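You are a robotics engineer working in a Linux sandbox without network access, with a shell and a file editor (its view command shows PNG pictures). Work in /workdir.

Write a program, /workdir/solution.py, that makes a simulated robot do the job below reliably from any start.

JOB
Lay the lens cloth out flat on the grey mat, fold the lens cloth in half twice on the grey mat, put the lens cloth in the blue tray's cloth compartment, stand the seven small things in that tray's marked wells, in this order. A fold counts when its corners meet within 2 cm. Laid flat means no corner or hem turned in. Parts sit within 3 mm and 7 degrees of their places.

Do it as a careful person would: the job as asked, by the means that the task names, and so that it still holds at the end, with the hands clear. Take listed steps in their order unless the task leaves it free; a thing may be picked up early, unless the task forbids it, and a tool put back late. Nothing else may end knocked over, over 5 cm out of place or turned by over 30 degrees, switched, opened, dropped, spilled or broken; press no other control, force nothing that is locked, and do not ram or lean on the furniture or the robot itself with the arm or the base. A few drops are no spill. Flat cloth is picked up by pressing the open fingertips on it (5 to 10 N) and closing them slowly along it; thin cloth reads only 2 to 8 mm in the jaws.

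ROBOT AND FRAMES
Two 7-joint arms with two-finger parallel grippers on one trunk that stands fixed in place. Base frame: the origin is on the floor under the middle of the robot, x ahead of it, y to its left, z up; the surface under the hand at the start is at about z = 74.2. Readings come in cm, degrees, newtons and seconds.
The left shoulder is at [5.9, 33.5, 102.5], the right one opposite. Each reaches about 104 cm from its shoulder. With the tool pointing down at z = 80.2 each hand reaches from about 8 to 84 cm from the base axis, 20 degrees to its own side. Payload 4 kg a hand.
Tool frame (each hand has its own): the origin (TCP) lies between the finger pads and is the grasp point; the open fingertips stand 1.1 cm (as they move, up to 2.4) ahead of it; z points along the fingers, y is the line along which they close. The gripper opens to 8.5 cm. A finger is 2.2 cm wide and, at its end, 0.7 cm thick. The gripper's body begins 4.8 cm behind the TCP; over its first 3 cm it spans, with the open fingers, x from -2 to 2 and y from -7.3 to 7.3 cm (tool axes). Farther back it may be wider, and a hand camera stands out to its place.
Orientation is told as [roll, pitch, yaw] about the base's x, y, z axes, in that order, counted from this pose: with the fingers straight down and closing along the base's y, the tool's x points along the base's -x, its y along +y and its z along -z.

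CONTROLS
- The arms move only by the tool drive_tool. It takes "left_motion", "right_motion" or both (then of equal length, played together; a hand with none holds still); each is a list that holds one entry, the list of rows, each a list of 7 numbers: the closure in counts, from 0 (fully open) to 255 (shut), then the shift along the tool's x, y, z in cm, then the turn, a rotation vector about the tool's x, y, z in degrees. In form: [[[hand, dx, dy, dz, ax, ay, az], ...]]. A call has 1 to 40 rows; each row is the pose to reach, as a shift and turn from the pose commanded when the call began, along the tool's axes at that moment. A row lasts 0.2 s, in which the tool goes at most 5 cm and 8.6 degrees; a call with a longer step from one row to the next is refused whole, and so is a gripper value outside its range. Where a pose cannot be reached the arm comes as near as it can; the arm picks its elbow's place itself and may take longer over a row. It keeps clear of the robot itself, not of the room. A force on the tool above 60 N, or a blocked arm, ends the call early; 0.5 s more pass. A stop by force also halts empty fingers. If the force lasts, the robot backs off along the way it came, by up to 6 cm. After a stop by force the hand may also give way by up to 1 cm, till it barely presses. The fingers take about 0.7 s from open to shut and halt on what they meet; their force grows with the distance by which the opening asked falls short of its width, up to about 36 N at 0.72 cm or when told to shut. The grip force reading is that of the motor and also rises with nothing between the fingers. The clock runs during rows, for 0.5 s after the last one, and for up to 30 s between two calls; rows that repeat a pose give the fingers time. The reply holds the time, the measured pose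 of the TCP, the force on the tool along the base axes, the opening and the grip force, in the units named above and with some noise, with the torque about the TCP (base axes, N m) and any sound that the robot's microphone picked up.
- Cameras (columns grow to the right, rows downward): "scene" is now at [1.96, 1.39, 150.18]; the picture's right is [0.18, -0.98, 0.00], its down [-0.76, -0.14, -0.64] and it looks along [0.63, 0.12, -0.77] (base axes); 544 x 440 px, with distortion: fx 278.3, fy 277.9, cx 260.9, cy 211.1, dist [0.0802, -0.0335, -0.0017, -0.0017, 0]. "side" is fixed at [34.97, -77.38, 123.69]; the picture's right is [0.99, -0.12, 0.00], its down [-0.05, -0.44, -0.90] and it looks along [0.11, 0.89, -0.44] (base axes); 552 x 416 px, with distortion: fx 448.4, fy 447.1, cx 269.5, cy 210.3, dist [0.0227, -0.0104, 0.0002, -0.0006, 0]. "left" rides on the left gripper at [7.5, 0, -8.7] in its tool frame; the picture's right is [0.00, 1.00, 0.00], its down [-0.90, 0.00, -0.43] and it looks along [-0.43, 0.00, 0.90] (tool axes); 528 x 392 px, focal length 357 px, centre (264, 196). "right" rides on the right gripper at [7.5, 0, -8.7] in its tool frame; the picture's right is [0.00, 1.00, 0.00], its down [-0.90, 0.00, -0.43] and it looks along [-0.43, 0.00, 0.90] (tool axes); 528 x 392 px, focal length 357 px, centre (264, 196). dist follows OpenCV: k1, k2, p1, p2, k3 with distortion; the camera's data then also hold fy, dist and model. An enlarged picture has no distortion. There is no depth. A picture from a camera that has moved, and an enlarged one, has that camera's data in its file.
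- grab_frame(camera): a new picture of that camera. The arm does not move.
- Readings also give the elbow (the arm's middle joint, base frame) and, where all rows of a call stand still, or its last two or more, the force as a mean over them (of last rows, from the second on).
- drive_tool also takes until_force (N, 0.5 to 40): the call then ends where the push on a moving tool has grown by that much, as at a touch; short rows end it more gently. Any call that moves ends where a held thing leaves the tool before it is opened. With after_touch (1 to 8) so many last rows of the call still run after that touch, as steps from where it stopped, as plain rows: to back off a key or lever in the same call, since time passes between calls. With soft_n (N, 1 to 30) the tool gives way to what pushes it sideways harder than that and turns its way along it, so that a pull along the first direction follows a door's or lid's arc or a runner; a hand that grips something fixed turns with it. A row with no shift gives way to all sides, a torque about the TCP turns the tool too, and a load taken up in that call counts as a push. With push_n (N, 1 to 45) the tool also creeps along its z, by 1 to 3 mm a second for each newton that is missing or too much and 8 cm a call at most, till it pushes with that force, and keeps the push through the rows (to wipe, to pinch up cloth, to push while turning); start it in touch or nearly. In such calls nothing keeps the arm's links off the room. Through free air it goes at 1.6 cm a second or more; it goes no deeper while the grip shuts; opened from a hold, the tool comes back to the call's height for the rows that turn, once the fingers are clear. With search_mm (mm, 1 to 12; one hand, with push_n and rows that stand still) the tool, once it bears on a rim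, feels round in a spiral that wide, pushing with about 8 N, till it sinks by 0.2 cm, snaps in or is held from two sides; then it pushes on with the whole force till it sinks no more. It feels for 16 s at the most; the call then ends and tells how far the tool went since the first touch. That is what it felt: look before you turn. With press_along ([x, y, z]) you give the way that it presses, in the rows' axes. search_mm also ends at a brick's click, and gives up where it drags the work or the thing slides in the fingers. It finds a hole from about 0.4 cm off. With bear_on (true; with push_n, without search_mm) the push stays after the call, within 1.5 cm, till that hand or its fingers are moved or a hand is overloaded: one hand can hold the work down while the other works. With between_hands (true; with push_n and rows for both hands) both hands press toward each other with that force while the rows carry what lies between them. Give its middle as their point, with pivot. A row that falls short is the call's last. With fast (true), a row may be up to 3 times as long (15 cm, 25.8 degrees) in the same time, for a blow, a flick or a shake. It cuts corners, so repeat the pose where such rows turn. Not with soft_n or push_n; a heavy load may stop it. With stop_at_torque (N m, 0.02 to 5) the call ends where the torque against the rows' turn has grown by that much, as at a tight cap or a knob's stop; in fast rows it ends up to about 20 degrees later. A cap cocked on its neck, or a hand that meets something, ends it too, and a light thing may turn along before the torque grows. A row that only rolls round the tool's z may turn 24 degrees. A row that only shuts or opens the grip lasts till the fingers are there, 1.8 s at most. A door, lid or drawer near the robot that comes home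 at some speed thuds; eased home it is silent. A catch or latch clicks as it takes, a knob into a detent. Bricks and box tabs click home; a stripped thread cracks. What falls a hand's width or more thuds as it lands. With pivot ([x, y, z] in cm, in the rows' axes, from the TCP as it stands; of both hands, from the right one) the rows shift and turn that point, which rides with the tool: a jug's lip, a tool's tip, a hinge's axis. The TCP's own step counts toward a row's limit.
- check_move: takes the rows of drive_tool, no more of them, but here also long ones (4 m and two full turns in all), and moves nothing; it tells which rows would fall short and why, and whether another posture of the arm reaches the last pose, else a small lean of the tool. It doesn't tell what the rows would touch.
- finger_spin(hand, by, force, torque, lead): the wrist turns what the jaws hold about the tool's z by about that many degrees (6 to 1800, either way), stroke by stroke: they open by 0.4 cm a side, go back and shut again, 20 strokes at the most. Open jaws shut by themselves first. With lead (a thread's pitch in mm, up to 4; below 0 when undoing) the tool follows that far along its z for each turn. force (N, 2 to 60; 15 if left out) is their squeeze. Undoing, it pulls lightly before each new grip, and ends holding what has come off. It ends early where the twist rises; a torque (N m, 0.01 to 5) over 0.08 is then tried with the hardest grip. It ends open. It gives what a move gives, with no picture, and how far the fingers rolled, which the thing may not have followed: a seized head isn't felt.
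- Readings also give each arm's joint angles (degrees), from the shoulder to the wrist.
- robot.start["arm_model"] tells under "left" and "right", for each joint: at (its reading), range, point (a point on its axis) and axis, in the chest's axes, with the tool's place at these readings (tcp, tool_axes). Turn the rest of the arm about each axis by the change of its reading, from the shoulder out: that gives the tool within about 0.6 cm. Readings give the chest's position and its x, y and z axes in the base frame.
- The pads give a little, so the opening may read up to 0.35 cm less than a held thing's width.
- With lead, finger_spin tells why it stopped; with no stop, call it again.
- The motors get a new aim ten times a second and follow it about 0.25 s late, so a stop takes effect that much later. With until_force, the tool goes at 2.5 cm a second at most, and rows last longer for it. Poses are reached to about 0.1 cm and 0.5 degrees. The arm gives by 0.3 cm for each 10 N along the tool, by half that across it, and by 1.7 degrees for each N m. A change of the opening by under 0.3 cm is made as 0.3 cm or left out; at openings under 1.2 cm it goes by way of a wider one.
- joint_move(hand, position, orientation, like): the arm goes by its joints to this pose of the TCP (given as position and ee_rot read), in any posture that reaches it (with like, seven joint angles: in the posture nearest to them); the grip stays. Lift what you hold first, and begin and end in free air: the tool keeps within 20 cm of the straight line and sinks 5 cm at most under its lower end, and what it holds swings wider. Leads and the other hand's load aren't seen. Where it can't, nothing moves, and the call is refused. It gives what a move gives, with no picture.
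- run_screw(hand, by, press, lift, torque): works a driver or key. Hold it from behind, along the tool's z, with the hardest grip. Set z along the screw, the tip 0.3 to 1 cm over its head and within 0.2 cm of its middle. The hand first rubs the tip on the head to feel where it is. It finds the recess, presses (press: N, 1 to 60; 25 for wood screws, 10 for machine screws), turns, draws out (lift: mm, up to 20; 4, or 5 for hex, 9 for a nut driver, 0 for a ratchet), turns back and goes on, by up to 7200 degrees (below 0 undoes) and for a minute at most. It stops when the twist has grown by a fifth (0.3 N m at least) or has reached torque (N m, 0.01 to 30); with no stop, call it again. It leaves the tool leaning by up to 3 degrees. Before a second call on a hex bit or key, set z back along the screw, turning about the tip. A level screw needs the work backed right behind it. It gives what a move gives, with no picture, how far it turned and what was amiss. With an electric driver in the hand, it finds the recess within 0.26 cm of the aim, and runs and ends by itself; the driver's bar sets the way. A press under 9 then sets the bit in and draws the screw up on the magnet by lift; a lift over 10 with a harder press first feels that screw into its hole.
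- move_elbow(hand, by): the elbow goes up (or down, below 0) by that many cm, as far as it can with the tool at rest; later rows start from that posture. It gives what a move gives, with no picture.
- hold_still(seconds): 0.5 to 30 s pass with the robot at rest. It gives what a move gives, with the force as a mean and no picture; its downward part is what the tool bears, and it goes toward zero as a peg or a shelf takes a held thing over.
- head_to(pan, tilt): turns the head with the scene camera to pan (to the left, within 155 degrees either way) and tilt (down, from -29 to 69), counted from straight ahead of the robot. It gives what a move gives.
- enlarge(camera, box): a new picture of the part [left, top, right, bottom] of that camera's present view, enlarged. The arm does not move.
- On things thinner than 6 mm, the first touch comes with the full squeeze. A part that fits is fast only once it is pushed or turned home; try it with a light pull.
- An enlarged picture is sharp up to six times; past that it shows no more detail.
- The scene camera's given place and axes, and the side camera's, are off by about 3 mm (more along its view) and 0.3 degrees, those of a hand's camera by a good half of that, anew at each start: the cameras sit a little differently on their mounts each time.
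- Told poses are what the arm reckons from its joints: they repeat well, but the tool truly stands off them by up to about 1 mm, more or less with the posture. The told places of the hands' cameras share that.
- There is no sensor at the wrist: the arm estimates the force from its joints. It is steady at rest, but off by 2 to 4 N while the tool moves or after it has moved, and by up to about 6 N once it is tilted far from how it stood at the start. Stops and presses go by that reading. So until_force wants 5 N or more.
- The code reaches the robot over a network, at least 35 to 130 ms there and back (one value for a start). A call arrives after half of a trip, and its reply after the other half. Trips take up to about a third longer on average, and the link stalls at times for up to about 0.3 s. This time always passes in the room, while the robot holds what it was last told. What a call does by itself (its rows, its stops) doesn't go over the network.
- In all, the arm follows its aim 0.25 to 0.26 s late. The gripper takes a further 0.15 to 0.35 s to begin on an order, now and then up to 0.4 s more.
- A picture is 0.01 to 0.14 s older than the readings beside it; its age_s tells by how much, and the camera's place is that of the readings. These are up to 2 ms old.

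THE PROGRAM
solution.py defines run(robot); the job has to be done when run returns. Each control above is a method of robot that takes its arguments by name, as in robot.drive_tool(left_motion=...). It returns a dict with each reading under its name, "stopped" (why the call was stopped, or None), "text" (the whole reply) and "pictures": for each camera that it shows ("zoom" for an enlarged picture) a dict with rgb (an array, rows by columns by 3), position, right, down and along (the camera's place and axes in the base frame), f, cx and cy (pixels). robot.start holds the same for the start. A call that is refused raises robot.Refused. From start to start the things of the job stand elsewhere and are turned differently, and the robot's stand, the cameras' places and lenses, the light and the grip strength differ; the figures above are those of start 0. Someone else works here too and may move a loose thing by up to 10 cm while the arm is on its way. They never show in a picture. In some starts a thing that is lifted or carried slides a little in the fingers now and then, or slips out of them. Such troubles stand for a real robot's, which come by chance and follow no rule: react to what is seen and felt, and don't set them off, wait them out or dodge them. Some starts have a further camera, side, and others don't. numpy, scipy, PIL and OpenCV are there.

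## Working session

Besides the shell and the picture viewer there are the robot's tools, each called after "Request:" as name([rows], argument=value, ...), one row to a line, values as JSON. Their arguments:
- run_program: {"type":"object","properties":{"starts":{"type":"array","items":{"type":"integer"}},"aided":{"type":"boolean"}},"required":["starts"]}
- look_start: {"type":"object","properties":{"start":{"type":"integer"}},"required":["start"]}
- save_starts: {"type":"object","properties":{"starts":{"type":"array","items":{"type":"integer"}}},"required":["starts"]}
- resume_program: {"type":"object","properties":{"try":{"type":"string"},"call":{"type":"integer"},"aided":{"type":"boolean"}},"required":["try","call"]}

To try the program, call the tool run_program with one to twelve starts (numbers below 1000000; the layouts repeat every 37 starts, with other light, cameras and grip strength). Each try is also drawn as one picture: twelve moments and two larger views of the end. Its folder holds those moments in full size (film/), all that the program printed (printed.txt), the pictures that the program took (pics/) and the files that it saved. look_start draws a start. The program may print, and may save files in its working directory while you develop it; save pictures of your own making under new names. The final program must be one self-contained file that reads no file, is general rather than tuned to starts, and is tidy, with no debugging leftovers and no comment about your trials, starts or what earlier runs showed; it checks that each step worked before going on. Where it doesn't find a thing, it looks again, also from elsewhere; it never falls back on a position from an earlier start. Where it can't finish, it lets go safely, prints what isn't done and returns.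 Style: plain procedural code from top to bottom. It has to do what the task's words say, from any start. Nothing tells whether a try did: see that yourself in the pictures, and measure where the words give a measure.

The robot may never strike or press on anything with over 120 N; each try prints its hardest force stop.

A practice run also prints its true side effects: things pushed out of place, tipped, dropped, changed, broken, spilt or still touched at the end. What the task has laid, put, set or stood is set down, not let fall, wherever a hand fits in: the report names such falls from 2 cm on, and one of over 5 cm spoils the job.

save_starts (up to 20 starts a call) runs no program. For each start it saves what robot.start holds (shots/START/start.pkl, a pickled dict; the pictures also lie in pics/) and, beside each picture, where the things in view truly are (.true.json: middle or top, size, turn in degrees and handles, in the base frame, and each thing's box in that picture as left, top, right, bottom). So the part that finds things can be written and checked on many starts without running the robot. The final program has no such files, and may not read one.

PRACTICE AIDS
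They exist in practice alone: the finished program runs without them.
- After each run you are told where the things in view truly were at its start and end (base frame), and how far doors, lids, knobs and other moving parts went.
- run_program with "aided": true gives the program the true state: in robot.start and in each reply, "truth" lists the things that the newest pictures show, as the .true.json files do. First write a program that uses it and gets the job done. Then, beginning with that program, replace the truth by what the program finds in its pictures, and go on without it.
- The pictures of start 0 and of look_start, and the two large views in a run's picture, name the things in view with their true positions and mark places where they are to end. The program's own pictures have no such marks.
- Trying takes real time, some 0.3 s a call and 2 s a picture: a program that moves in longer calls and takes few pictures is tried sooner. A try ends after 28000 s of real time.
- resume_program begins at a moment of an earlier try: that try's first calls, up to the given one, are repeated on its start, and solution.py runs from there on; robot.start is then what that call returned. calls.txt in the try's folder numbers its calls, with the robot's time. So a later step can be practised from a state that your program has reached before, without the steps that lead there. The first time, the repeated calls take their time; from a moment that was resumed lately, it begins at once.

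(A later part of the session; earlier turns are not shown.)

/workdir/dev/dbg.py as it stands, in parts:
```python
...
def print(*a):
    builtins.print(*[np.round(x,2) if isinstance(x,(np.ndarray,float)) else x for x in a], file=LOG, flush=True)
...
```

```bash
cd /workdir; cat dev/cloth.py
```

```text
# ---------------------------------------------------------------- the cloth: seeing it

def see_cloth():
    """The cloth from above: a mask, its points, its outline and its share of the open size; None if unseen."""
    park()
    for aim in ((0, 8), (0, 40), (0, -30), (0, 8)):
        S["scene"] = photo("scene")
        grid = level_grid(on_bench(5, 0), 65, MAT_TOP, 0.5)
        mask = largest(sample(S["scene"], pinkness(S["scene"]), grid) > 0.5)
        if mask.sum() > 200:
            break
        turn_head(on_bench(*aim))
    else:
        return None
    low, high = grid[mask].min(0), grid[mask].max(0)
    grid = level_grid((low + high) / 2, max(high - low) / 2 + 4, MAT_TOP + 0.2, CELL)
    pic = zoom("scene", S["scene"], [vec(x, y, MAT_TOP) for x in (low[0] - 3, high[0] + 3)
                                     for y in (low[1] - 3, high[1] + 3)])
    mask = ndimage.binary_fill_holes(largest(sample(pic, pinkness(pic), grid) > 0.5))
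    edge = max(cv2.findContours(mask.astype(np.uint8), cv2.RETR_EXTERNAL, cv2.CHAIN_APPROX_NONE)[0], key=len)[:, 0]
    points = grid[mask][:, :2]
    inner = ndimage.binary_erosion(mask, iterations=2).astype(np.float32)
    light = np.log(sample(pic, pic["tone"].sum(-1), grid) + 0.02)
    light = cv2.GaussianBlur(light * inner, (0, 0), 1.5) / (cv2.GaussianBlur(inner, (0, 0), 1.5) + 1e-6)
    relief = 100 * np.maximum(np.hypot(*np.gradient(light)) / CELL * inner - 0.05, 0)
    return dict(pic=pic, mask=mask, grid=grid, points=points, outline=grid[edge[:, 1], edge[:, 0], :2],
                relief=relief[mask], middle=points.mean(0), share=len(points) * CELL ** 2 / CLOTH_SIDE ** 2)


def cloth_tips(cloth):
    """Tips of the outline: their place, the direction into the cloth, their angle and how creased they look."""
    outline, points, tips = cloth["outline"], cloth["points"], []
    near = [points[np.linalg.norm(points - p, axis=1) < 4.5] for p in outline]
    angles = np.array([len(n) for n in near]) * CELL ** 2 / (math.pi * 4.5 ** 2) * 360
    for k in np.argsort(angles):
        if angles[k] < 140 and all(norm(outline[k] - t["p"]) > 6 for t in tips):
            creased = cloth["relief"][np.linalg.norm(points - outline[k], axis=1) < 8].mean()
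            tips.append(dict(p=outline[k], inward=unit(near[k].mean(0) - outline[k]), angle=angles[k], creased=creased))
    return tips


def frame_round(cloth):
    """The corners of the least rectangle round the cloth, keyed by their signs along the bench's x and y."""
    corners = cv2.boxPoints(cv2.minAreaRect(cloth["outline"].astype(np.float32))).astype(float)
    local = from_bench(corners)
    local -= local.mean(0)
    first = np.argmax(local.sum(1))
    order = np.argsort([(heading(q) - heading(local[first]) + 1) % 360 for q in local])
    return dict(zip(((1, 1), (-1, 1), (-1, -1), (1, -1)), corners[order]))


def corner_gaps(cloth):
    return {k: np.linalg.norm(cloth["outline"] - c, axis=1).min() for k, c in frame_round(cloth).items()}


def frame_size(cloth):
    c = frame_round(cloth)
    return vec(norm(c[1, 1] - c[-1, 1]), norm(c[1, 1] - c[1, -1]))


def side_middle(frame, side):
    return np.mean([c for k, c in frame.items() if np.dot(k, side) > 0], axis=0)


def side_flaws(cloth, side):
    """How creased the cloth looks along one side, and how much is missing at that side's corners."""
    frame = frame_round(cloth)
    middle = side_middle(frame, side)
    strip = (middle - cloth["points"]) @ unit(middle - cloth["middle"]) < 6
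    return cloth["relief"][strip].mean() + sum(gap for k, gap in corner_gaps(cloth).items() if np.dot(k, side) > 0)


def is_flat(cloth):
    return cloth["share"] > 0.945 and min(frame_size(cloth)) > 29.1 and max(corner_gaps(cloth).values()) < 1.3


# ---------------------------------------------------------------- the cloth: handling it

def press_height(opening, lean):
    """The TCP's height when the fingertips rest on the cloth."""
    a = math.radians(norm(lean))
    return MAT_TOP + 0.13 + tip_ahead(opening) * math.cos(a) + 1.0 * math.sin(a)


def corner_pose(spot, lean, opening):
    """The TCP's place when the lower corners of the leaning fingertips touch the cloth at spot."""
    a = math.radians(norm(lean))
    return vec(spot + (1.05 * math.cos(a) - tip_ahead(opening) * math.sin(a)) * unit(lean), press_height(opening, lean))


def plan_pinch(hand, xy, closing, partner=None, turn=0.0, aside=0.0):
    """A pose to pinch at xy, closing near the given heading, with the wrist tilted aside from the partner hand."""
    p, plans = vec(xy, 76.5), []
    for off in (0, 15, -15, 30, -30, 45, -45, 60, -60, 75, -75, 90):
        for flip in (0, 180):
            yaw = wrist_yaw(hand, p, closing + off - 90 + flip)
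            wanted = aside and aside * toward(yaw) @ unit(partner - xy)
            leans = [a * toward(yaw) for a in sorted(range(-40, 41, 2), key=lambda a: abs(a - wanted))]
            lean = next((a for a in leans if not overreach(hand, p + 2 * UP, a)), None)
            if lean is None or abs(swing(hand, p, yaw)) > WRIST_SWING:
                continue
            cost = abs(off) + 1.5 * norm(lean - wanted * toward(yaw)) + aside + max(abs(swing(hand, p, yaw + turn)) - 135, 0)
            cost += 200 * max(1 - gripper_gap(p, tool_axes(yaw, lean), PINCH_OPENING, obstacles()), 0)
            cost += 100 * max(-21.3 - from_bench(xy)[0], 0)
            if partner is not None and toward(yaw) @ unit(partner - xy) < -0.3:
                cost += 30 + 10 * max(27 - norm(partner - xy), 0)
            plans.append(dict(xy=xy, yaw=yaw, lean=lean, cost=cost))
    return min(plans, key=lambda plan: plan["cost"], default=dict(cost=1e4))


def hover(plans, opening):
    """Brings the hands from above to just over their planned places."""
    move({h: [dict(p=vec(pos(h)[:2], max(pos(h)[2], 92))),
              dict(p=vec(plan["xy"], 92), yaw=plan["yaw"], lean=plan["lean"], opening=opening)]
          for h, plan in plans.items()})
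    move({h: [dict(p=vec(plan["xy"], 78.5), lean=plan["lean"])] for h, plan in plans.items()}, rest=1)


def pinch(plans, opening=PINCH_OPENING):
    """Presses the open fingertips on the cloth, shuts them and lifts a little; tells which hands hold it."""
    hover(plans, opening)
    move({h: [dict(p=vec(plan["xy"], press_height(opening, plan["lean"]) + 0.1), step=1)] for h, plan in plans.items()})
    play({h: [(pos(h), axes(h), g) for g in (opening,) * 4 + (0,)] for h in plans}, push_n=8)
    move({h: [dict(p=pos(h) + 3 * UP, step=1.5)] for h in plans}, rest=2)
    return holding(plans)


def holding(hands):
    return [h for h in hands if width(h) > 0.06]


def let_go(hands):
    """Lowers the hands to the mat, opens them and lifts them clear."""
    move({h: [dict(p=vec(pos(h)[:2], 77.5), step=2)] for h in hands})
    move({h: [dict(opening=4)] for h in hands}, rest=3)
    move({h: [dict(p=pos(h) + 10 * UP, step=3)] for h in hands})


def easy_yaw(hand, p, yaw):
    """The nearest yaw that the wrist can keep at p."""
    turned = swing(hand, p, yaw)
    return yaw - turned + np.clip(turned, -WRIST_SWING, WRIST_SWING)


def lay(ends, way, path):
    """Lays the hanging cloth down along way; path holds (distance short of each hand's end, height) pairs."""
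    def stop(h, back, z):
        p = vec(ends[h] - back * way, z)
        return dict(p=p, step=2.5, lean=(0, 0), yaw=easy_yaw(h, p, attitude(h)[0]))

    move({h: [stop(h, *path[0])] for h in ends}, rest=3)
    move({h: [stop(h, *point) for point in path[1:]] for h in ends})
    let_go(ends)


def lay_with_one(hand):
    """Lifts the cloth right off the bench with one hand and draws it out slantwise over the mat."""
    here = from_bench(pos(hand))
    stops = [vec(on_bench(here[0] + 2, here[1] - 4 * np.sign(here[1])), 88), vec(on_bench(0.7 * here[0], 0), 106)]
    go(hand, *[dict(p=p, step=3, lean=(0, 0), yaw=easy_yaw(hand, p, attitude(hand)[0])) for p in stops])
    way = toward(S["yaw"] + 50)
    lay({hand: S["mat"] + 17 * way}, way, ((42, 118), (40, 110), (31, 99), (19, 88), (8, 80), (0, 77.5)))
    return -way


def lay_with_two(plans, turn, way, end):
    """Lifts the cloth by two pinches, swings them square to the bench, stretches it and lays it down."""
    middle, line = (pos("left") + pos("right"))[:2] / 2, (pos("left") - pos("right"))[:2]
    span, across = norm(line) - 1, toward(S["yaw"] + 90)
    routes = {h: [] for h in HANDS}
    for t in np.linspace(0, 1, 6):
        for h in HANDS:
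            xy = middle + t * (S["mat"] - middle) + SIDE[h] * span / 2 * toward(heading(line) + t * turn)
            p = vec(xy, 97 + 11 * min(2 * t, 1))
            routes[h].append(dict(p=p, step=3, lean=(0, 0), yaw=easy_yaw(h, p, plans[h]["yaw"] + t * turn)))
    move(routes, rest=2)
    if len(holding(HANDS)) == 2:
        move({h: [dict(p=vec(S["mat"] + SIDE[h] * min(span + 12, 35) / 2 * across, 108), step=0.5)] for h in HANDS},
             until_force=5)
        span = norm(pos("left") - pos("right")) - 0.6
    ends = {h: on_bench(way * end, SIDE[h] * min(span, 32) / 2) for h in HANDS}
    lay(ends, way * toward(S["yaw"]), ((38, 105), (36, 100), (27, 92), (16, 84), (7, 79), (0, 77.5)))
    return -way * toward(S["yaw"])


def plan_press(hand, xy, partner, shift):
    """A pose to press shut fingertips on the cloth at xy and to draw them along by shift."""
    places = [vec(xy, 76.7), vec(xy + shift, 76.7)]

    def cost(yaw):
        gap = min(gripper_gap(p, tool_axes(yaw, lean_to_reach(hand, p)), 0, obstacles()) for p in places)
        turned = max(abs(swing(hand, p, yaw)) for p in places)
        return abs(wrap(yaw - heading(partner - xy))) + 200 * max(1 - gap, 0) + 9 * max(turned - 150, 0)

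    yaw = min((wrist_yaw(hand, places[0], heading(partner - xy) + off) for off in range(-90, 91, 30)), key=cost)
    lean = max((lean_to_reach(hand, p + 2 * UP) for p in places), key=norm)
    return dict(xy=xy - 2.4 * np.radians(lean), yaw=yaw, lean=lean, shift=shift, cost=cost(yaw) + 2 * norm(lean))


def drag(spots, shifts):
    """Presses both hands' shut fingertips on the cloth and draws it along the mat."""
    options = [{h: plan_press(h, spots[k], spots[1 - k], shifts[k]) for k, h in enumerate(pair)}
               for pair in (HANDS, HANDS[::-1])]
    plans = min(options, key=lambda plans: sum(p["cost"] for p in plans.values()) + 30 * max(21 - arms_apart(plans), 0))
    hover(plans, 0)
    for h in HANDS:
        go(h, dict(p=pos(h) - 4 * UP, step=0.5), until_force=5)
    move({h: [dict(p=pos(h) - 0.1 * UP), dict(p=pos(h) + vec(plan["shift"], -0.1), step=1)] for h, plan in plans.items()})
    move({h: [dict(p=pos(h) + 10 * UP)] for h in HANDS})


def drag_side(cloth, side, least):
    """Draws one side (a sign along the bench's x or y) outward to its place on the mat, and by least at any rate."""
    frame = frame_round(cloth)
    keys = [k for k in frame if np.dot(k, side) > 0]
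    spots = [spot_inside(cloth, frame[k], 1.2) for k in keys]
    out = np.mean([from_bench(frame[k]) @ side for k in keys])
    reach = min(max(CLOTH_SIDE / 2, out + least), MAT_HALF + (2 if side[0] else 1))
    goals = [on_bench(*(reach * vec(side) + (CLOTH_SIDE / 2 + 0.2) * (vec(k) - side))) for k in keys]
    shifts = [goal - frame[k] for k, goal in zip(keys, goals)]
    line = unit(spots[0] - spots[1])
    sideways = (shifts[0] + shifts[1]) / 2 @ line
    drag(spots, [s - (sideways - np.clip(sideways, -0.3 * least, 0.3 * least)) * line for s in shifts])


def spot_inside(cloth, corner, margin):
    """The point nearest to corner that lies that far inside the outline."""
    inner = cloth["grid"][ndimage.distance_transform_edt(cloth["mask"]) * CELL > margin][:, :2]
    return inner[np.argmin(np.linalg.norm(inner - corner, axis=1))]


# ---------------------------------------------------------------- the cloth: laying it out flat

def plan_two(cloth, trailing, attempt):
    """The best two tips to take, one of them on the side that trailed: the ends of a hem if one shows."""
    pairs, options = list(itertools.permutations(cloth_tips(cloth), 2)), []
    last = (cloth["outline"] @ trailing).max()
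    widest = max(pairs, key=lambda pair: norm(pair[0]["p"] - pair[1]["p"]), default=())
    diagonal = [t["p"] for t in widest if norm(widest[0]["p"] - widest[1]["p"]) > 34]
    for a, b in pairs:
        line = a["p"] - b["p"]
        length, turn = norm(line), wrap(S["yaw"] + 90 - heading(line))
        behind = sorted(last - t["p"] @ trailing for t in (a, b))
        if length < 20 or abs(turn) > 105 or behind[0] > (5 if cloth["share"] < 0.6 else 40):
            continue
        body = left_of(unit(line)) * np.sign((cloth["middle"] - a["p"]) @ left_of(line))
        hem = ((cloth["outline"] - a["p"]) @ body).min() > (-5 if diagonal else -3.3) and length < 33.5
        grips = {}
        for h, tip in (("left", a), ("right", b)):
            xy = tip["p"] + (3.1, 3.7, 2.7)[attempt % 3] * tip["inward"]
            closing = heading(body) + (0, 0, 90)[attempt % 3] + (0 if hem else 45)
            apex = all(norm(tip["p"] - p) > 9 for p in diagonal) if diagonal else last - tip["p"] @ trailing < 5
            if hem and apex and (0.36 if diagonal else 0.42) < cloth["share"] < 0.58 and tip["angle"] > 68 and length > 23.5:
                xy, closing = xy + 5 * tip["inward"], heading(tip["inward"]) + 90
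            elif hem and cloth["share"] > 0.6 and (length < 27.5 or tip["creased"] > 4):
                xy = xy + 2 * body
            grips[h] = (xy, closing)
        for aside in (0, 20):
            plans = {h: plan_pinch(h, *grips[h], grips[OTHER[h]][0], turn, aside) for h in HANDS}
            cost = sum(plan["cost"] for plan in plans.values()) / 8
            if cost < 30 and arms_apart(plans) > 16.5 and norm(grips["left"][0] - grips["right"][0]) > 14:
                cost += sum(t["angle"] / 25 + min(t["creased"], 12) / 3 for t in (a, b)) + abs(turn) / 20
                cost += behind[0] / 2 + behind[1] / 4 + (1.5 * abs(length - 30) - 25 if hem else abs(length - 33))
                way = -1 if hem and toward(heading(body) + turn) @ toward(S["yaw"]) > 0 else 1
                end = 17 if hem else np.clip(60 - norm(S["mat"]), 4, 12)
                options.append(dict(plans=plans, turn=turn, way=way, end=end, cost=cost))
                break
    return min(options, key=lambda option: option["cost"], default=None)


def plan_one(cloth, pull, attempt):
    """A hand and a pinch near the end of the cloth that lies farthest along pull."""
    options = []
    for tip in cloth_tips(cloth):
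        for inset in (3.2, 4.5, 6.5):
            xy = tip["p"] + (inset + attempt % 3 * 0.6) * tip["inward"]
            for h in S["hands"]:
                plan = plan_pinch(h, xy, heading(tip["inward"]) + (45, -45, 90)[attempt % 3])
                cost = plan["cost"] / 8 + inset - (tip["p"] - cloth["middle"]) @ pull + tip["angle"] / 20
                options.append((cost + norm(xy - SHOULDER[h][:2]) / 10, h, plan))
    return min(options, key=lambda option: option[0])[1:]


def is_in_place(cloth):
    frame = frame_round(cloth)
    turn = wrap(heading(frame[1, 1] - frame[-1, 1]) - S["yaw"])
    return abs(turn) < 6 and abs(from_bench(np.array(list(frame.values())))).max() < MAT_HALF - 0.8


def smooth_out(cloth, trailing):
    """Draws a nearly open cloth away from its flawed sides, which rolls out what is tucked under them."""
    tried, ahead = [], trailing @ toward(S["yaw"])
    for _ in range(8):
        short, off = CLOTH_SIDE - 0.3 - frame_size(cloth), from_bench(cloth["middle"])
        if is_flat(cloth) and is_in_place(cloth):
            break
        options = []
        for side in ((1, 0), (-1, 0), (0, 1), (0, -1)):
            missing, flaws = max(np.abs(side) @ short, 0), side_flaws(cloth, -vec(side))
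            if is_flat(cloth):
                options.append((-off @ side, side, 1.0))
            elif side not in tried and (missing > 0.5 or max(corner_gaps(cloth).values()) > 1.3 and flaws > 2.5):
                if missing < 2 or flaws > 2.5 or side[0] * ahead > 0 or side[1]:
                    options.append((2 * missing + min(flaws, 6) / 2 + 2 * side[0] * ahead, side, 2 * missing + 3))
        if not options:
            break
        _, side, length = max(options)
        before = cloth["share"]
        drag_side(cloth, vec(side), length)
        cloth = see_cloth()
        if cloth is None or cloth["share"] < 0.68:
            break
        tried, ahead = [side] + (tried if cloth["share"] < before + 0.015 else []), ahead * (not side[0])
    return cloth


def lay_flat(trailing):
    """Works the cloth open until it lies flat and square on the mat; gives its last view, or None."""
    best, attempt, missed = 0.0, 0, False
    for _ in range(24):
        cloth = see_cloth()
        if cloth and cloth["share"] > 0.68 and max(frame_size(cloth)) < 33 and not missed:
            cloth = smooth_out(cloth, trailing)
        if cloth is None or is_flat(cloth) and is_in_place(cloth):
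            return cloth
        attempt, best = (0, cloth["share"]) if cloth["share"] > best + 0.02 else (attempt + 1, best)
        on_mat = abs(from_bench(cloth["middle"])[1]) < 15
        two = on_mat and plan_two(cloth, trailing, attempt)
        pull = trailing if on_mat else unit(S["mat"] - cloth["middle"])
        plans = two["plans"] if two else dict([plan_one(cloth, pull, attempt)])
        missed = len(pinch(plans)) < len(plans)
        if missed:
            let_go(plans)
        else:
            trailing = lay_with_two(plans, two["turn"], two["way"], two["end"]) if two else lay_with_one(*plans)
    return None
```

```bash
cd /workdir; cat dev/fold.py dev/s5.py dev/dcloth.py; cat dev/fold_old.py
```

```text
# ---------------------------------------------------------------- the cloth: folding it

def lay_doubled(ends, way, leans, tilt):
    """Lays the cloth that hangs doubled from both hands down along way, the fold last, and lets it go."""
    def stop(h, back, z, share):
        p = vec(ends[h] - back * way, z)
        return dict(p=p, step=2.2, lean=leans[h] - share * tilt * way, yaw=easy_yaw(h, p, attitude(h)[0]))

    move({h: [stop(h, 21, 92, 0)] for h in HANDS}, rest=3)
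    move({h: [stop(h, *point) for point in ((19, 89.5, 0.2), (13, 85.5, 0.5), (7, 81.5, 0.8), (3, 78.7, 1), (0, 77.4, 1))]
          for h in HANDS})
    move({h: [dict(opening=2.5)] for h in HANDS}, rest=3)
    move({h: [dict(p=pos(h) - 5 * axes(h)[:, 2], step=1.5), dict(p=pos(h) - 5 * axes(h)[:, 2] + 8 * UP)] for h in HANDS})


def fold_once(cloth):
    """Lifts the cloth by the middles of its side hems, turns it and lays it down doubled; gives the open side's way."""
    frame = frame_round(cloth)
    across = unit(side_middle(frame, (0, 1)) - side_middle(frame, (0, -1)))
    sign = 1 if S["mat"][1] > 0 else -1
    turn = wrap(S["yaw"] + 90 + 90 * sign - heading(across))
    spots = {h: side_middle(frame, (0, SIDE[h])) - 1.6 * SIDE[h] * across for h in HANDS}
    plans = {h: plan_pinch(h, spots[h], heading(across) + 90, spots[OTHER[h]], turn) for h in HANDS}
    if len(pinch(plans, V["op1"])) < 2:
        let_go(HANDS)
        return None
    move({h: [dict(p=vec(spots[h], 93), lean=(0, 0), step=2)] for h in HANDS})
    move({h: [dict(p=pos(h) + vec(2.5 * SIDE[h] * across, 0), step=0.4)] for h in HANDS}, until_force=5)
    half, way = norm(pos("left") - pos("right")) / 2 - 0.2, -sign * toward(S["yaw"] + 90)
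    hung("f1")
    routes = {h: [] for h in HANDS}
    for t in np.linspace(0.125, 1, 8):
        for h in HANDS:
            p = vec(S["mat"] - 10 * t * way + SIDE[h] * half * toward(heading(across) + t * turn), 93)
            routes[h].append(dict(p=p, step=3, yaw=easy_yaw(h, p, plans[h]["yaw"] + t * turn)))
    move(routes)
    ends = {h: routes[h][-1]["p"][:2] + (15.5 + V["tilt"] / 25) * way for h in HANDS}
    S["way1"] = toward(heading(way) - turn)
    lay_doubled(ends, way, {h: vec(0, 0) for h in HANDS}, V["tilt"])
    return -way


def outline_beyond(cloth, spot, out):
    """The outline's outermost point on the line through spot along out."""
    near = cloth["outline"][abs((cloth["outline"] - spot) @ left_of(out)) < 1.2]
    return spot + ((near - spot) @ out).max() * out


def stroke(hand, xy, shift, depth=0.1):
    """Sets the shut fingertips down at xy and draws them along by shift."""
    plan = plan_press(hand, xy, xy - unit(shift), shift)
    hover({hand: plan}, 0)
    go(hand, dict(p=pos(hand) - 4 * UP, step=0.5), until_force=5)
    go(hand, dict(p=pos(hand) - depth * UP), dict(p=pos(hand) + vec(shift, -depth), step=0.6), rest=1)
    go(hand, dict(p=pos(hand) + 9 * UP))


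def fold_again(hem, crease):
    """Lifts the doubled cloth by the middles of its fold and its lower hem and lays it down in four."""
    out, opening = unit(hem - crease), V["op2"]
    first = "left" if out @ toward(S["yaw"] + 90) > 0 else "right"
    leans = {first: -V["lean"] * out, OTHER[first]: 10 * out}
    places = {first: corner_pose(hem - V["bite"] * out, leans[first], opening),
              OTHER[first]: corner_pose(crease + 1.2 * out, leans[OTHER[first]], opening) + 0.2 * UP}
    hover({h: dict(xy=places[h][:2], yaw=wrist_yaw(h, places[h], heading(leans[h])), lean=leans[h]) for h in HANDS}, opening)
    move({h: [dict(p=places[h] + 0.15 * UP, step=1)] for h in HANDS}, rest=1)
    st("   down", first); st("   down", OTHER[first]); print("   places", places)
    play({h: [(pos(h), axes(h), g) for g in (opening,) * 4 + (0,)] for h in HANDS}, push_n=8)
    leans = {h: 13 * unit(leans[h]) for h in HANDS}
    spots = {first: hem - 1.4 * out, OTHER[first]: crease + 1.8 * out}
    move({h: [dict(p=vec(spots[h], 81), lean=leans[h], step=1.2)] for h in HANDS}, rest=1)
    held = len(holding(HANDS)) == 2
    move({h: [dict(p=vec(spots[h], 92), step=2)] for h in HANDS}, rest=2)
    hung("f2")
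    way = left_of(out) * np.sign(-left_of(out) @ toward(S["yaw"]))
    shift = (np.clip(52 - norm(S["mat"]), -8, 8) - 6.5 - from_bench(hem)[0]) * toward(S["yaw"])
    lay_doubled({h: spots[h] + shift for h in HANDS}, way, leans, V["tilt"])
    return held


def is_doubled(cloth):
    deep, wide = sorted(frame_size(cloth))
    return 14 < deep < 16.6 and 28.5 < wide < 31.5 and cloth["share"] > 0.45


def is_quartered(cloth):
    return 13.5 < min(frame_size(cloth)) and max(frame_size(cloth)) < 17.3 and cloth["share"] > 0.22


def scoop(hand, edge, inward, turn):
    """Pins the folded cloth with one finger while the other sweeps its last fold up against it: all layers are held."""
    opening = 6.8
    xy = edge + (opening / 2 - 0.7) * inward
    yaw = min((wrist_yaw(hand, xy, heading(inward) + quarter) for quarter in (90, -90)),
              key=lambda y: max(abs(swing(hand, xy, y)), abs(swing(hand, in_tray(*COMPARTMENT), y + turn))))
    hover({hand: dict(xy=xy, yaw=yaw, lean=4 * inward)}, opening)
    go(hand, dict(p=vec(xy, MAT_TOP + 0.4 + tip_ahead(opening)), step=1))
    gaps = vec([opening] * 3, np.linspace(opening, 1.5, 11), [1.5] * 3)
    play({hand: [(pos(hand) + vec((opening - g) / 2 * inward, 0), axes(hand), g * (k < 14)) for k, g in enumerate(gaps)]},
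         push_n=8)


def carry_to_tray(cloth, side):
    """Takes the folded cloth by its last fold, lifts it over the tray's wall and lays it in the compartment."""
    hand, frame = "right", frame_round(cloth)
    out = unit(side_middle(frame, side) - side_middle(frame, -side))
    way = toward(S["tray_yaw"] - 90)
    turn = wrap(heading(way) - heading(out))
    scoop(hand, outline_beyond(cloth, side_middle(frame, side), out), -out, turn)
    goal, yaw, start = in_tray(*COMPARTMENT), attitude(hand)[0], pos(hand)[:2]
    go(hand, dict(p=vec(start + out, 82), lean=-15 * out, step=1.5), rest=1)
    if not holding([hand]):
        return False
    go(hand, dict(p=vec(start - 3 * out, 91), lean=(0, 0), step=1.5), rest=1)
    hung("carry")
    path = ((-17, 91, 0), (-8, 90, 10), (-5, 87, 15), (0, 83, 25), (5, 78.8, 30))
    go(hand, *[dict(p=vec(goal + s * way, z), yaw=yaw + turn, lean=-lean * way, step=1.5) for s, z, lean in path], turn=5)
    go(hand, dict(opening=2.5), rest=3)
    go(hand, dict(p=pos(hand) - 4 * axes(hand)[:, 2], step=1.5), dict(p=pos(hand) + 10 * UP))
    return True
CAP=1500
import os
COMPARTMENT=(-5.2,0)
def in_tray(x,y): return S["tray"]+x*toward(S["tray_yaw"])+y*toward(S["tray_yaw"]+90)
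def tc():
    photo("scene"); return np.array(truth("lens cloth")[0]["own_corners"])
def tcs(tag):
    c=tc(); l=from_bench(c); o=S.get("order",[0,1,2,3])
    mark(tag,np.c_[l,c[:,2]][o].round(1).tolist(),"pairs",norm(l[o[0]]-l[o[1]]),norm(l[o[2]]-l[o[3]]),"XY",round(max(norm(a-b) for a in l for b in l),2))
def hung(tag):
    S["n3"]=S.get("n3",0)+1; tcs("  hung "+tag); print("      w",[width(h) for h in HANDS],pos("left"),pos("right"))
    p=zoom("scene",S["scene"],[vec(pos(h)[:2]+d,z) for h in (HANDS if tag!="carry" else ["right"]) for z in (73,93) for d in (vec(0,9),vec(0,-9))])
    cv2.imwrite("h%02d.png"%S["n3"],p["rgb"][...,::-1])
def handpic(h,spot,out,z=74.4,height=22):
    go(h, dict(p=vec(pos(h)[:2], max(pos(h)[2], 87))))
    yaw=heading(-out); p=vec(spot,90); w=wrist_yaw(h,p,yaw); yaw=easy_yaw(h,p,w)
    pic=hand_view(h,vec(spot,z),height,yaw); S["n2"]=S.get("n2",0)+1
    dump("L%02d"%S["n2"],({k:v for k,v in pic.items() if k!="tone"},S["white"][h],spot,out,truth("lens cloth"),S["order"])); cv2.imwrite("l%02d.png"%S["n2"],pic["rgb"][...,::-1]); return pic
def variant(tag):
    os.makedirs("/tmp/var"+tag,exist_ok=True)
    for k in range(99):
        try: os.mkdir("/tmp/var%s/%d"%(tag,k)); return k
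        except FileExistsError: pass
wrapf("scoop",lambda r,h,*a:(st("   scoop",h),tcs("scooped")))
wrapf("stroke",lambda r,h,xy,sh,*a,**k:tcs("  stroke %s"%np.round(sh,1)))
wrapf("holding",lambda r,hs:print("   holding",[width(h) for h in hs]))
V={}
def nearer(xy):
    return "right" if from_bench(xy)[0]*S["mat"][1]>0 else "left"
def run(robot):
    begin(robot); find_bench(); mark("bench",S["mat"],S["yaw"])
    S.update(tray=on_bench(-1.5,-32),tray_yaw=S["yaw"])
    try:
        cloth=lay_flat(-toward(S["yaw"]))
        if not cloth: return
        k=variant("41"); V.update(op1=(5.5,6.6)[k%2],tilt=(0,35)[k//2%2],lean=(20,32)[(k+k//2+k//4)%2],op2=6.4,bite=0.4); mark("FLAT",k,V)
        c0=tc()[:,:2]
        out=fold_once(cloth)
        if out is None: return
        m=c0.mean(0); lead=(c0-m)@S["way1"]>0; sidey=(c0-m)@left_of(S["way1"])>0
        S["order"]=[int(np.flatnonzero((lead==a)&(sidey==b))[0]) for b in (True,False) for a in (True,False)]
        cloth=see_cloth(); tcs("FOLD1 %s"%is_doubled(cloth))
        hh="left" if out[1]>0 else "right"
        handpic(hh,cloth["middle"]+7.5*out,out)
        for it in range(3):
            done=True
            for j in (0,2):
                c=tc()[S["order"],:2]; b,t=c[j],c[j+1]; shift=b-0.7*out-t; inw=unit(c[2-j]-b)
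                if abs(shift@out)>0.5 or abs(shift@inw)>1.0:
                    done=False; xy=t+3*inw-(3 if shift@out>0 else 9)*out-max(shift@out-2,0)*out
                    park(OTHER[nearer(xy)]); stroke(nearer(xy),xy,shift*1.1)
            if done: break
        cloth=see_cloth(); tcs("SQUARED")
        fr=frame_round(cloth); sd=vec(0,np.sign(out@toward(S["yaw"]+90)))
        out=unit(side_middle(fr,sd)-side_middle(fr,-sd)); c=tc()[S["order"],:2]; mid=(c[0]+c[2])/2
        hem=outline_beyond(cloth,mid,out); crease=outline_beyond(cloth,side_middle(fr,-sd),-out)
        pic=handpic(hh,hem,out); depth=np.arange(-2.5,4,0.05)
        lines=np.array([[vec(hem-d*out+a*left_of(out),74.35) for d in depth] for a in (-3.5,-3.2,3.2,3.5)])
        e=depth[np.argmax(sample(pic,pinkness(pic),lines)>0.5,axis=1)]; print("   hem",hem,mid,e,crease); hem=hem-e.mean()*out
        fold_again(hem,crease); cloth=see_cloth(); tcs("FOLD2 %s"%is_quartered(cloth))
        c=tc()[:,:2].mean(0); handpic("right",c,unit(c-cloth["middle"]))
        park(); carry_to_tray(cloth,vec(-1,0)); cloth=see_cloth(); tcs("TRAY")
        c=tc()[:,:2].mean(0); handpic("right",c,unit(c-cloth["middle"]))
    except Late: mark("late"); park()
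def _seen(c):
    if c is None: mark("no cloth"); return
    t=truth("lens cloth"); S["k"]=S.get("k",0)+1; S["last"]=c
    mark("see",S["k"],"share",c["share"],"size",frame_size(c),"gaps",vec(list(corner_gaps(c).values())),*((t[0]["lies_open"],np.round(from_bench(corners()),1).tolist()) if t else ()))
    S["vc"]=on_bench(0,3 if from_bench(c["middle"])[1]>-20 else -25); g=level_grid(S["vc"],33,MAT_TOP,0.2); S["im"]=sample(c["pic"],c["pic"]["rgb"],g)
    if t:
        for q in corners(): cv2.circle(S["im"],px(q),3,(0,255,0),1)
    cv2.putText(S["im"],"%d #%d %.2f"%(S["k"],S["robot"].n,c["share"]),(3,14),0,0.5,(255,255,0),1); save()
    dump("c%02d"%S["k"],({k:v for k,v in c["pic"].items() if k!="tone"},S["white"]["scene"],S["mat"],S["yaw"],t)); late()
def px(q): return tuple(int(v) for v in ((S["vc"]+33-q)/0.2)[::-1])
def save(): cv2.imwrite("v%02d.png"%S["k"],S["im"][...,::-1])
wrapf("see_cloth",_seen)
def _pinched(r,plans,*a,**k):
    for h,p in plans.items():
        d=toward(p["yaw"]+90)*2.7; cv2.line(S["im"],px(p["xy"]-d),px(p["xy"]+d),(0,255,255) if h=="left" else (255,255,0),2 if h in r else 1)
        print("   pinch",h,from_bench(p["xy"]),round(p["yaw"]),p["lean"],"cost",round(p.get("cost",0)),"w",width(h),"err",norm(pos(h)[:2]-p["xy"]))
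    save()
wrapf("pinch",_pinched)
wrapf("lay_with_two",lambda r,p,*a:print("   two:",*a))
wrapf("drag",lambda r,c,s:print("   drag",from_bench(np.array(c)).round(1).tolist(),np.round(s,1).tolist()))
_lay=lay
def lay(hands,*a):
    print("   lay",[width(h) for h in hands],norm(pos("left")-pos("right"))); _lay(hands,*a)

def spread():
    c=np.array(truth("lens cloth")[0]["own_corners"]); return vec([norm(c[i]-c[j]) for i,j in ((0,1),(1,2),(2,3),(3,0),(0,2),(1,3))])
def hung0():
    p=zoom("scene",S["scene"],[vec(pos(h)[:2]+d,z) for h in HANDS for z in (73,93) for d in (vec(0,8),vec(0,-8))])
    cv2.imwrite("h%02d.png"%S["k"],p["rgb"][...,::-1]); print("   hung",[width(h) for h in HANDS],truth("lens cloth")[0]["own_corners"])


# ---------------------------------------------------------------- the cloth: folding it

def fold_once(cloth):
    """Lifts the cloth by the middles of its side hems and lays it down doubled, with the fold nearest."""
    frame = frame_round(cloth)
    across = unit(side_middle(frame, (0, 1)) - side_middle(frame, (0, -1)))
    spots = {h: side_middle(frame, (0, SIDE[h])) - 2 * SIDE[h] * across for h in HANDS}
    plans = {h: plan_pinch(h, spots[h], heading(across) + 90, spots[OTHER[h]]) for h in HANDS}
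    if len(pinch(plans)) < 2:
        let_go(HANDS)
        return False
    move({h: [dict(p=vec(spots[h], 91), step=2)] for h in HANDS})
    spine = np.clip(36 - norm(S["mat"]), -16, -7)
    ends = {h: on_bench(spine + 2.5, SIDE[h] * norm(spots[h] - spots[OTHER[h]]) / 2) for h in HANDS}
    lay(ends, -toward(S["yaw"]), ((19.5, 91), (17, 87.7), (11, 82.7), (6, 78.7), (0, 77.3)))
    return True


def outline_beyond(cloth, spot, out):
    """The outline's outermost point on the line through spot along out."""
    near = cloth["outline"][abs((cloth["outline"] - spot) @ left_of(out)) < 1.2]
    return spot + ((near - spot) @ out).max() * out


def see_layers(hand, spot, out, z):
    """Looks down on an open side at spot; gives the place of its outermost edge and how far the top layer is short."""
    go(hand, dict(p=vec(pos(hand)[:2], max(pos(hand)[2], 87))))
    pic = hand_view(hand, vec(spot, z), 22, S["yaw"] - 180)
    depth, along = np.arange(-2.5, 7, 0.05), np.arange(-1.5, 1.51, 0.1)
    light, steps = np.log(pic["tone"][..., 0] + 0.01), []
    for slope in np.arange(-0.4, 0.41, 0.05):
        xy = spot - (depth + slope * along[:, None])[..., None] * out + along[:, None, None] * left_of(out)
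        lines = np.dstack([xy, np.full(xy.shape[:2], z)])
        profile = sample(pic, light, lines).mean(0)
        steps.append(np.roll(profile, -2) - np.roll(profile, 2) - (np.roll(profile, -6) - np.roll(profile, 6)) / 4)
        if abs(slope) < 0.01:
            edge = depth[np.argmax(np.median(sample(pic, pinkness(pic), lines), axis=0) > 0.5)]
    found = depth[(np.max(steps, axis=0) > 0.04) & (depth > edge + 0.3) & (depth < 6.5)]
    return spot - edge * out, found.max() - 0.05 - edge if len(found) else 0.0


def stroke(hand, xy, shift, yaw, opening=0.0, depth=0.1):
    """Sets the fingertips down at xy, that much deeper than their first touch, and draws them along by shift."""
    go(hand, dict(p=vec(pos(hand)[:2], max(pos(hand)[2], 87))),
       dict(p=vec(xy, 87), yaw=wrist_yaw(hand, vec(xy, 80), yaw), lean=(0, 0), opening=opening), dict(p=vec(xy, 78)))
    go(hand, dict(p=pos(hand) - 3 * UP, step=0.5), until_force=5)
    go(hand, dict(p=pos(hand) - depth * UP), dict(p=pos(hand) + vec(shift, -depth), step=0.5), rest=1)
    go(hand, dict(p=pos(hand) + 8 * UP))


def press_and_shut(hand, opening):
    play({hand: [(pos(hand), axes(hand), g) for g in (opening,) * 4 + (0,)]}, push_n=8)


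def fold_again(cloth):
    """Lifts the doubled cloth by the middles of its fold and its lower hem and lays it down in four."""
    frame = frame_round(cloth)
    hem = side_middle(frame, (1, 0))
    out = unit(hem - side_middle(frame, (-1, 0)))
    far = "right" if S["mat"][1] < 0 else "left"
    near = OTHER[far]
    for look in range(3):
        hem, bared = see_layers(far, hem, out, MAT_TOP + 0.2)
        if bared > (1.0 if look else 1.3) or look == 2:
            break
        stroke(far, hem - 5 * out, (bared - 1.5) * out, heading(-out), opening=6)
    spots = {far: hem + 0.25 * out, near: hem - 13.1 * out}
    plan = plan_pinch(far, spots[far], heading(out) - 90, spots[far] - out)
    hover({far: dict(plan, yaw=wrist_yaw(far, spots[far], heading(-out)))}, 6)
    go(far, dict(p=vec(spots[far], press_height(6, plan["lean"]) + 0.15), step=1), rest=1)
    press_and_shut(far, 6)
    go(far, dict(p=vec(spots[far] + out, 80.5), lean=-12 * out, step=1.5))
    go(near, dict(p=vec(spots[near] - 6 * out, 96), yaw=wrist_yaw(near, spots[near], heading(out)), lean=14 * out, opening=5),
       dict(p=vec(spots[near], 79)), dict(p=vec(spots[near], press_height(5, 14 * out) + 0.2), step=1))
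    press_and_shut(near, 5)
    spots[far], higher = spots[far] + 0.5 * out, {near: 0, far: 1}
    move({h: [dict(p=vec(spots[h], 81 + higher[h]), step=1.5)] for h in HANDS}, rest=1)
    held = len(holding(HANDS)) == 2
    way = -left_of(out)
    path = ((0, 91.5), (-15, 91.5), (-12, 89.8), (-4, 86), (2, 82), (6, 78.7), (10, 77.4)) if held else ((0, 77.4),)
    move({h: [dict(p=vec(spots[h] + s * way, z + higher[h] * (z > 78)), step=2) for s, z in path] for h in HANDS})
    move({h: [dict(opening=4)] for h in HANDS}, rest=3)
    move({h: [dict(p=pos(h) + vec((4 if h == far else -4) * out, 10))] for h in HANDS})
    return held


def is_doubled(cloth):
    deep, wide = frame_size(cloth)
    return 14 < deep < 16.6 and 28.5 < wide < 31.5 and cloth["share"] > 0.45


def is_quartered(cloth):
    return 13.5 < min(frame_size(cloth)) and max(frame_size(cloth)) < 17.3 and cloth["share"] > 0.22


def scoop(hand, edge, inward):
    """Pins the folded cloth with one finger while the other sweeps its last fold up against it: all layers are held."""
    opening = 6.8
    xy = edge + (opening / 2 - 0.7) * inward
    yaw = min((wrist_yaw(hand, xy, heading(inward) + turn) for turn in (90, -90)), key=lambda y: abs(swing(hand, xy, y)))
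    hover({hand: dict(xy=xy, yaw=yaw, lean=4 * inward)}, opening)
    go(hand, dict(p=vec(xy, MAT_TOP + 0.4 + tip_ahead(opening)), step=1))
    gaps = vec([opening] * 3, np.linspace(opening, 1.5, 11), [1.5] * 3)
    play({hand: [(pos(hand) + vec((opening - g) / 2 * inward, 0), axes(hand), g * (k < 14)) for k, g in enumerate(gaps)]},
         push_n=8)


def carry_to_tray(cloth):
    """Takes the folded cloth by its last fold and draws it over the tray's wall into the compartment."""
    hand, frame = "right", frame_round(cloth)
    out = unit(side_middle(frame, (0, -1)) - side_middle(frame, (0, 1)))
    scoop(hand, outline_beyond(cloth, side_middle(frame, (0, -1)) + 1.5 * left_of(out), out), -out)
    way = toward(S["tray_yaw"] - 90)
    goal = in_tray(*COMPARTMENT) + 1.3 * left_of(way)
    yaw = attitude(hand)[0] - wrap(attitude(hand)[0] - S["tray_yaw"], 180)
    go(hand, dict(p=vec(pos(hand)[:2] + way, 82), lean=-20 * way, step=1.5), rest=1)
    if not holding([hand]):
        return False
    path = CARRY
    go(hand, *[dict(p=vec(goal + s * way, z), yaw=yaw, lean=-lean * way, step=1.5) for s, z, lean in path])
    go(hand, dict(opening=2.5), rest=3)
    go(hand, dict(p=pos(hand) - 4 * axes(hand)[:, 2], step=1.5), dict(p=pos(hand) + 10 * UP))
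    return True


def even_out(cloth, floor):
    """Draws the top layer out until its corner lies on the others."""
    hand, frame = "right", frame_round(cloth)
    out = unit(frame[1, 1] - frame[1, -1])
    spot = outline_beyond(cloth, frame[1, 1] + 3 * left_of(out), out)
    for look in range(3):
        spot, short = see_layers(hand, spot, out, floor + 1.2)
        if short < 1.7 or look == 2:
            return short
        stroke(hand, spot - (short + 2.5) * out, (short - 0.6) * out, heading(out), depth=0)
```

```bash
cd /workdir; cat dev/rt.py dev/lib.py dev/vs.py dev/replay.py dev/tobs.py; ls runs | tail -15; python3 - <<'E'
import json,glob
f=sorted(glob.glob('shots/0/pics/*scene*.true.json')+glob.glob('shots/0/*.true.json'))
print(f)
print(open(f[0]).read()[:3000])
E
```

```text
import sys,pickle,time,glob; sys.path.insert(0,'/workdir/dev')
import lib
from lib import *
np.set_printoptions(precision=2,suppress=True,linewidth=200)
def loadv(f):
    vs,whites,mat,yaw,tray,T,extra=pickle.load(open(f,'rb')); S.update(mat=mat,yaw=yaw,tray=tray,loose=[],stowed=[],hands=list(HANDS))
    return [shaded({**p,'tone':(p['rgb']/w).astype(np.float32)}) for p,w in zip(vs,whites)],T,extra
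def draw(th,pic,k=1):
    im=cv2.resize(pic['rgb'],None,fx=k,fy=k,interpolation=cv2.INTER_CUBIC)
    for col,pts,outs in outline_of(th,pic):
        L=likeness(shades_at(pic,(pts-0.25*outs)[None])[0],col)
        for q,l in zip(project(pic,pts),L): cv2.circle(im,tuple(((q+0.5)*k).astype(int).tolist()),1,(255,int(255*l),0),-1)
    return im
def true_tray(T):
    t=[t for t in T if t['name']=='lens care tray'][0]; return vec(t['centre'][:2],t['yaw']+90)
import os
for _f in ("base","cam","bench","see","things","cloth","fold","main"):
    _p=f"/workdir/dev/{_f}.py"
    if os.path.exists(_p): exec(compile(open(_p).read(),_p,"exec"))
import sys,glob,numpy as np,cv2
run=sys.argv[1]; w=int(sys.argv[2]) if len(sys.argv)>2 else 170; sl=sys.argv[3] if len(sys.argv)>3 else ':9'; pat=sys.argv[4] if len(sys.argv)>4 else 'v*.png'
rows=[]
for d in sorted(sum([glob.glob(f'/workdir/runs/{r}*' if '_' not in r else f'/workdir/runs/{r}') for r in run.split(',')],[])):
    fs=eval('sorted(glob.glob(d+"/"+pat))['+sl+']')
    ims=[cv2.resize(cv2.imread(f),(w,w),interpolation=cv2.INTER_AREA) for f in fs]
    if ims: cv2.putText(ims[0],d.split('start')[1],(3,w-5),0,0.6,(255,255,0),2); rows.append(ims)
n=max(map(len,rows))
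if len(rows)==1 and n>5:
    r=rows[0]; n=1600//w; rows=[r[i:i+n] for i in range(0,len(r),n)]
cv2.imwrite('/tmp/a.png',np.vstack([np.hstack(r+[np.zeros((w,w,3),np.uint8)]*(n-len(r))) for r in rows]))
import sys,pickle,time,glob; sys.path.insert(0,'/workdir/dev')
import lib
from lib import *
def load(f):
    o=pickle.load(open(f,'rb'))
    if len(o)==3:
        c,mat,yaw=o; S.update(mat=mat,yaw=yaw,hands=list(HANDS)); return c
    pic,white,mat,yaw,t=o; S.update(mat=mat,yaw=yaw,hands=list(HANDS)); pic['tone']=(pic['rgb']/white).astype(np.float32)
    lib.park=lambda:None; lib.photo=lambda c:pic; lib.zoom=lambda *a:pic
    c=see_cloth(); c['truth']=t; return c
lib.obstacles=lambda:np.array([[*on_bench(x,-22.4),76.6,0.8] for x in np.arange(-16.5,14,1.0)])
def obstacles_t():
    b=[]
    for t in S["truth"].values():
        if "foot_top_z" in t and t["size"][0]<5:
            r=t["size"][0]/2
            for z in np.arange(74+r,t["foot_top_z"][1]-r+0.6,1.0): b.append([*t["centre"][:2],z,r])
    b+=[[*on_bench(x,-22.4),76.6,0.8] for x in np.arange(-16.5,14,1.0)]
    return np.array(b)
041_start8
041_start9
041_start94
042_start0
042_start13
042_start16
042_start21
042_start35
042_start44
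042_start47
042_start52
042_start6
042_start60
042_start68
042_start71
['shots/0/pics/000_scene.true.json']
{"time_s": 0.0, "things": [{"name": "lens cloth", "centre": [63.8, 38.0, 76.0], "corners": [[73.3, 27.6, 74.4], [61.4, 47.3, 74.2], [57.3, 46.6, 74.1], [70.0, 25.7, 74.8]], "top_z": 80.7, "own_corners": [[57.3, 46.6, 74.1], [63.3, 41.2, 74.1], [70.9, 26.2, 74.2], [58.8, 32.6, 74.1]], "lies_open": 0.21, "box": [162, 184, 229, 215]}, {"name": "grey mat", "top": [51.5, 9.5, 74.2], "size": [38.0, 38.0], "yaw": -90.0}, {"name": "blue tray's cloth compartment", "top": [44.8, -22.5, 74.4], "size": [19.8, 19.4], "yaw": -90.0}, {"name": "air blower", "centre": [45.8, 51.6, 79.2], "size": [4.5, 4.5, 10.4], "yaw": 19.0, "tilt": 0, "foot_top_z": [74.0, 84.4], "box": [120, 218, 140, 243]}, {"name": "lens fluid bottle", "centre": [48.0, 37.0, 78.6], "size": [3.3, 3.3, 9.2], "yaw": 124.0, "tilt": 0, "foot_top_z": [74.0, 83.2], "box": [169, 221, 184, 243]}, {"name": "swab tube", "centre": [37.9, 32.6, 78.5], "size": [2.6, 2.6, 9.0], "yaw": -2.0, "tilt": 0, "foot_top_z": [74.0, 83.0], "box": [168, 249, 185, 272]}, {"name": "pen torch", "centre": [35.8, 38.6, 78.1], "size": [2.0, 2.0, 8.2], "yaw": -118.0, "tilt": 0, "foot_top_z": [74.0, 82.2], "box": [146, 254, 162, 274]}, {"name": "lens brush", "centre": [45.4, 31.4, 78.4], "size": [1.4, 1.4, 8.8], "yaw": -97.0, "tilt": 0, "foot_top_z": [74.0, 82.8], "box": [185, 231, 195, 249]}, {"name": "cover glass box", "centre": [40.7, 44.9, 76.5], "size": [4.4, 1.8, 5.0], "yaw": 140.0, "tilt": 0, "foot_top_z": [74.0, 79.0], "box": [132, 240, 153, 260]}, {"name": "cover glass box", "centre": [37.7, 51.7, 76.5], "size": [4.4, 1.8, 5.0], "yaw": 155.0, "tilt": 0, "foot_top_z": [74.0, 79.0], "box": [105, 245, 127, 266]}, {"name": "lens care tray",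 "centre": [50.0, -22.5, 75.7], "size": [20.8, 30.8, 3.4], "yaw": -90.0, "tilt": 0, "foot_top_z": [74.0, 77.4], "box": [330, 213, 416, 319]}]}
```

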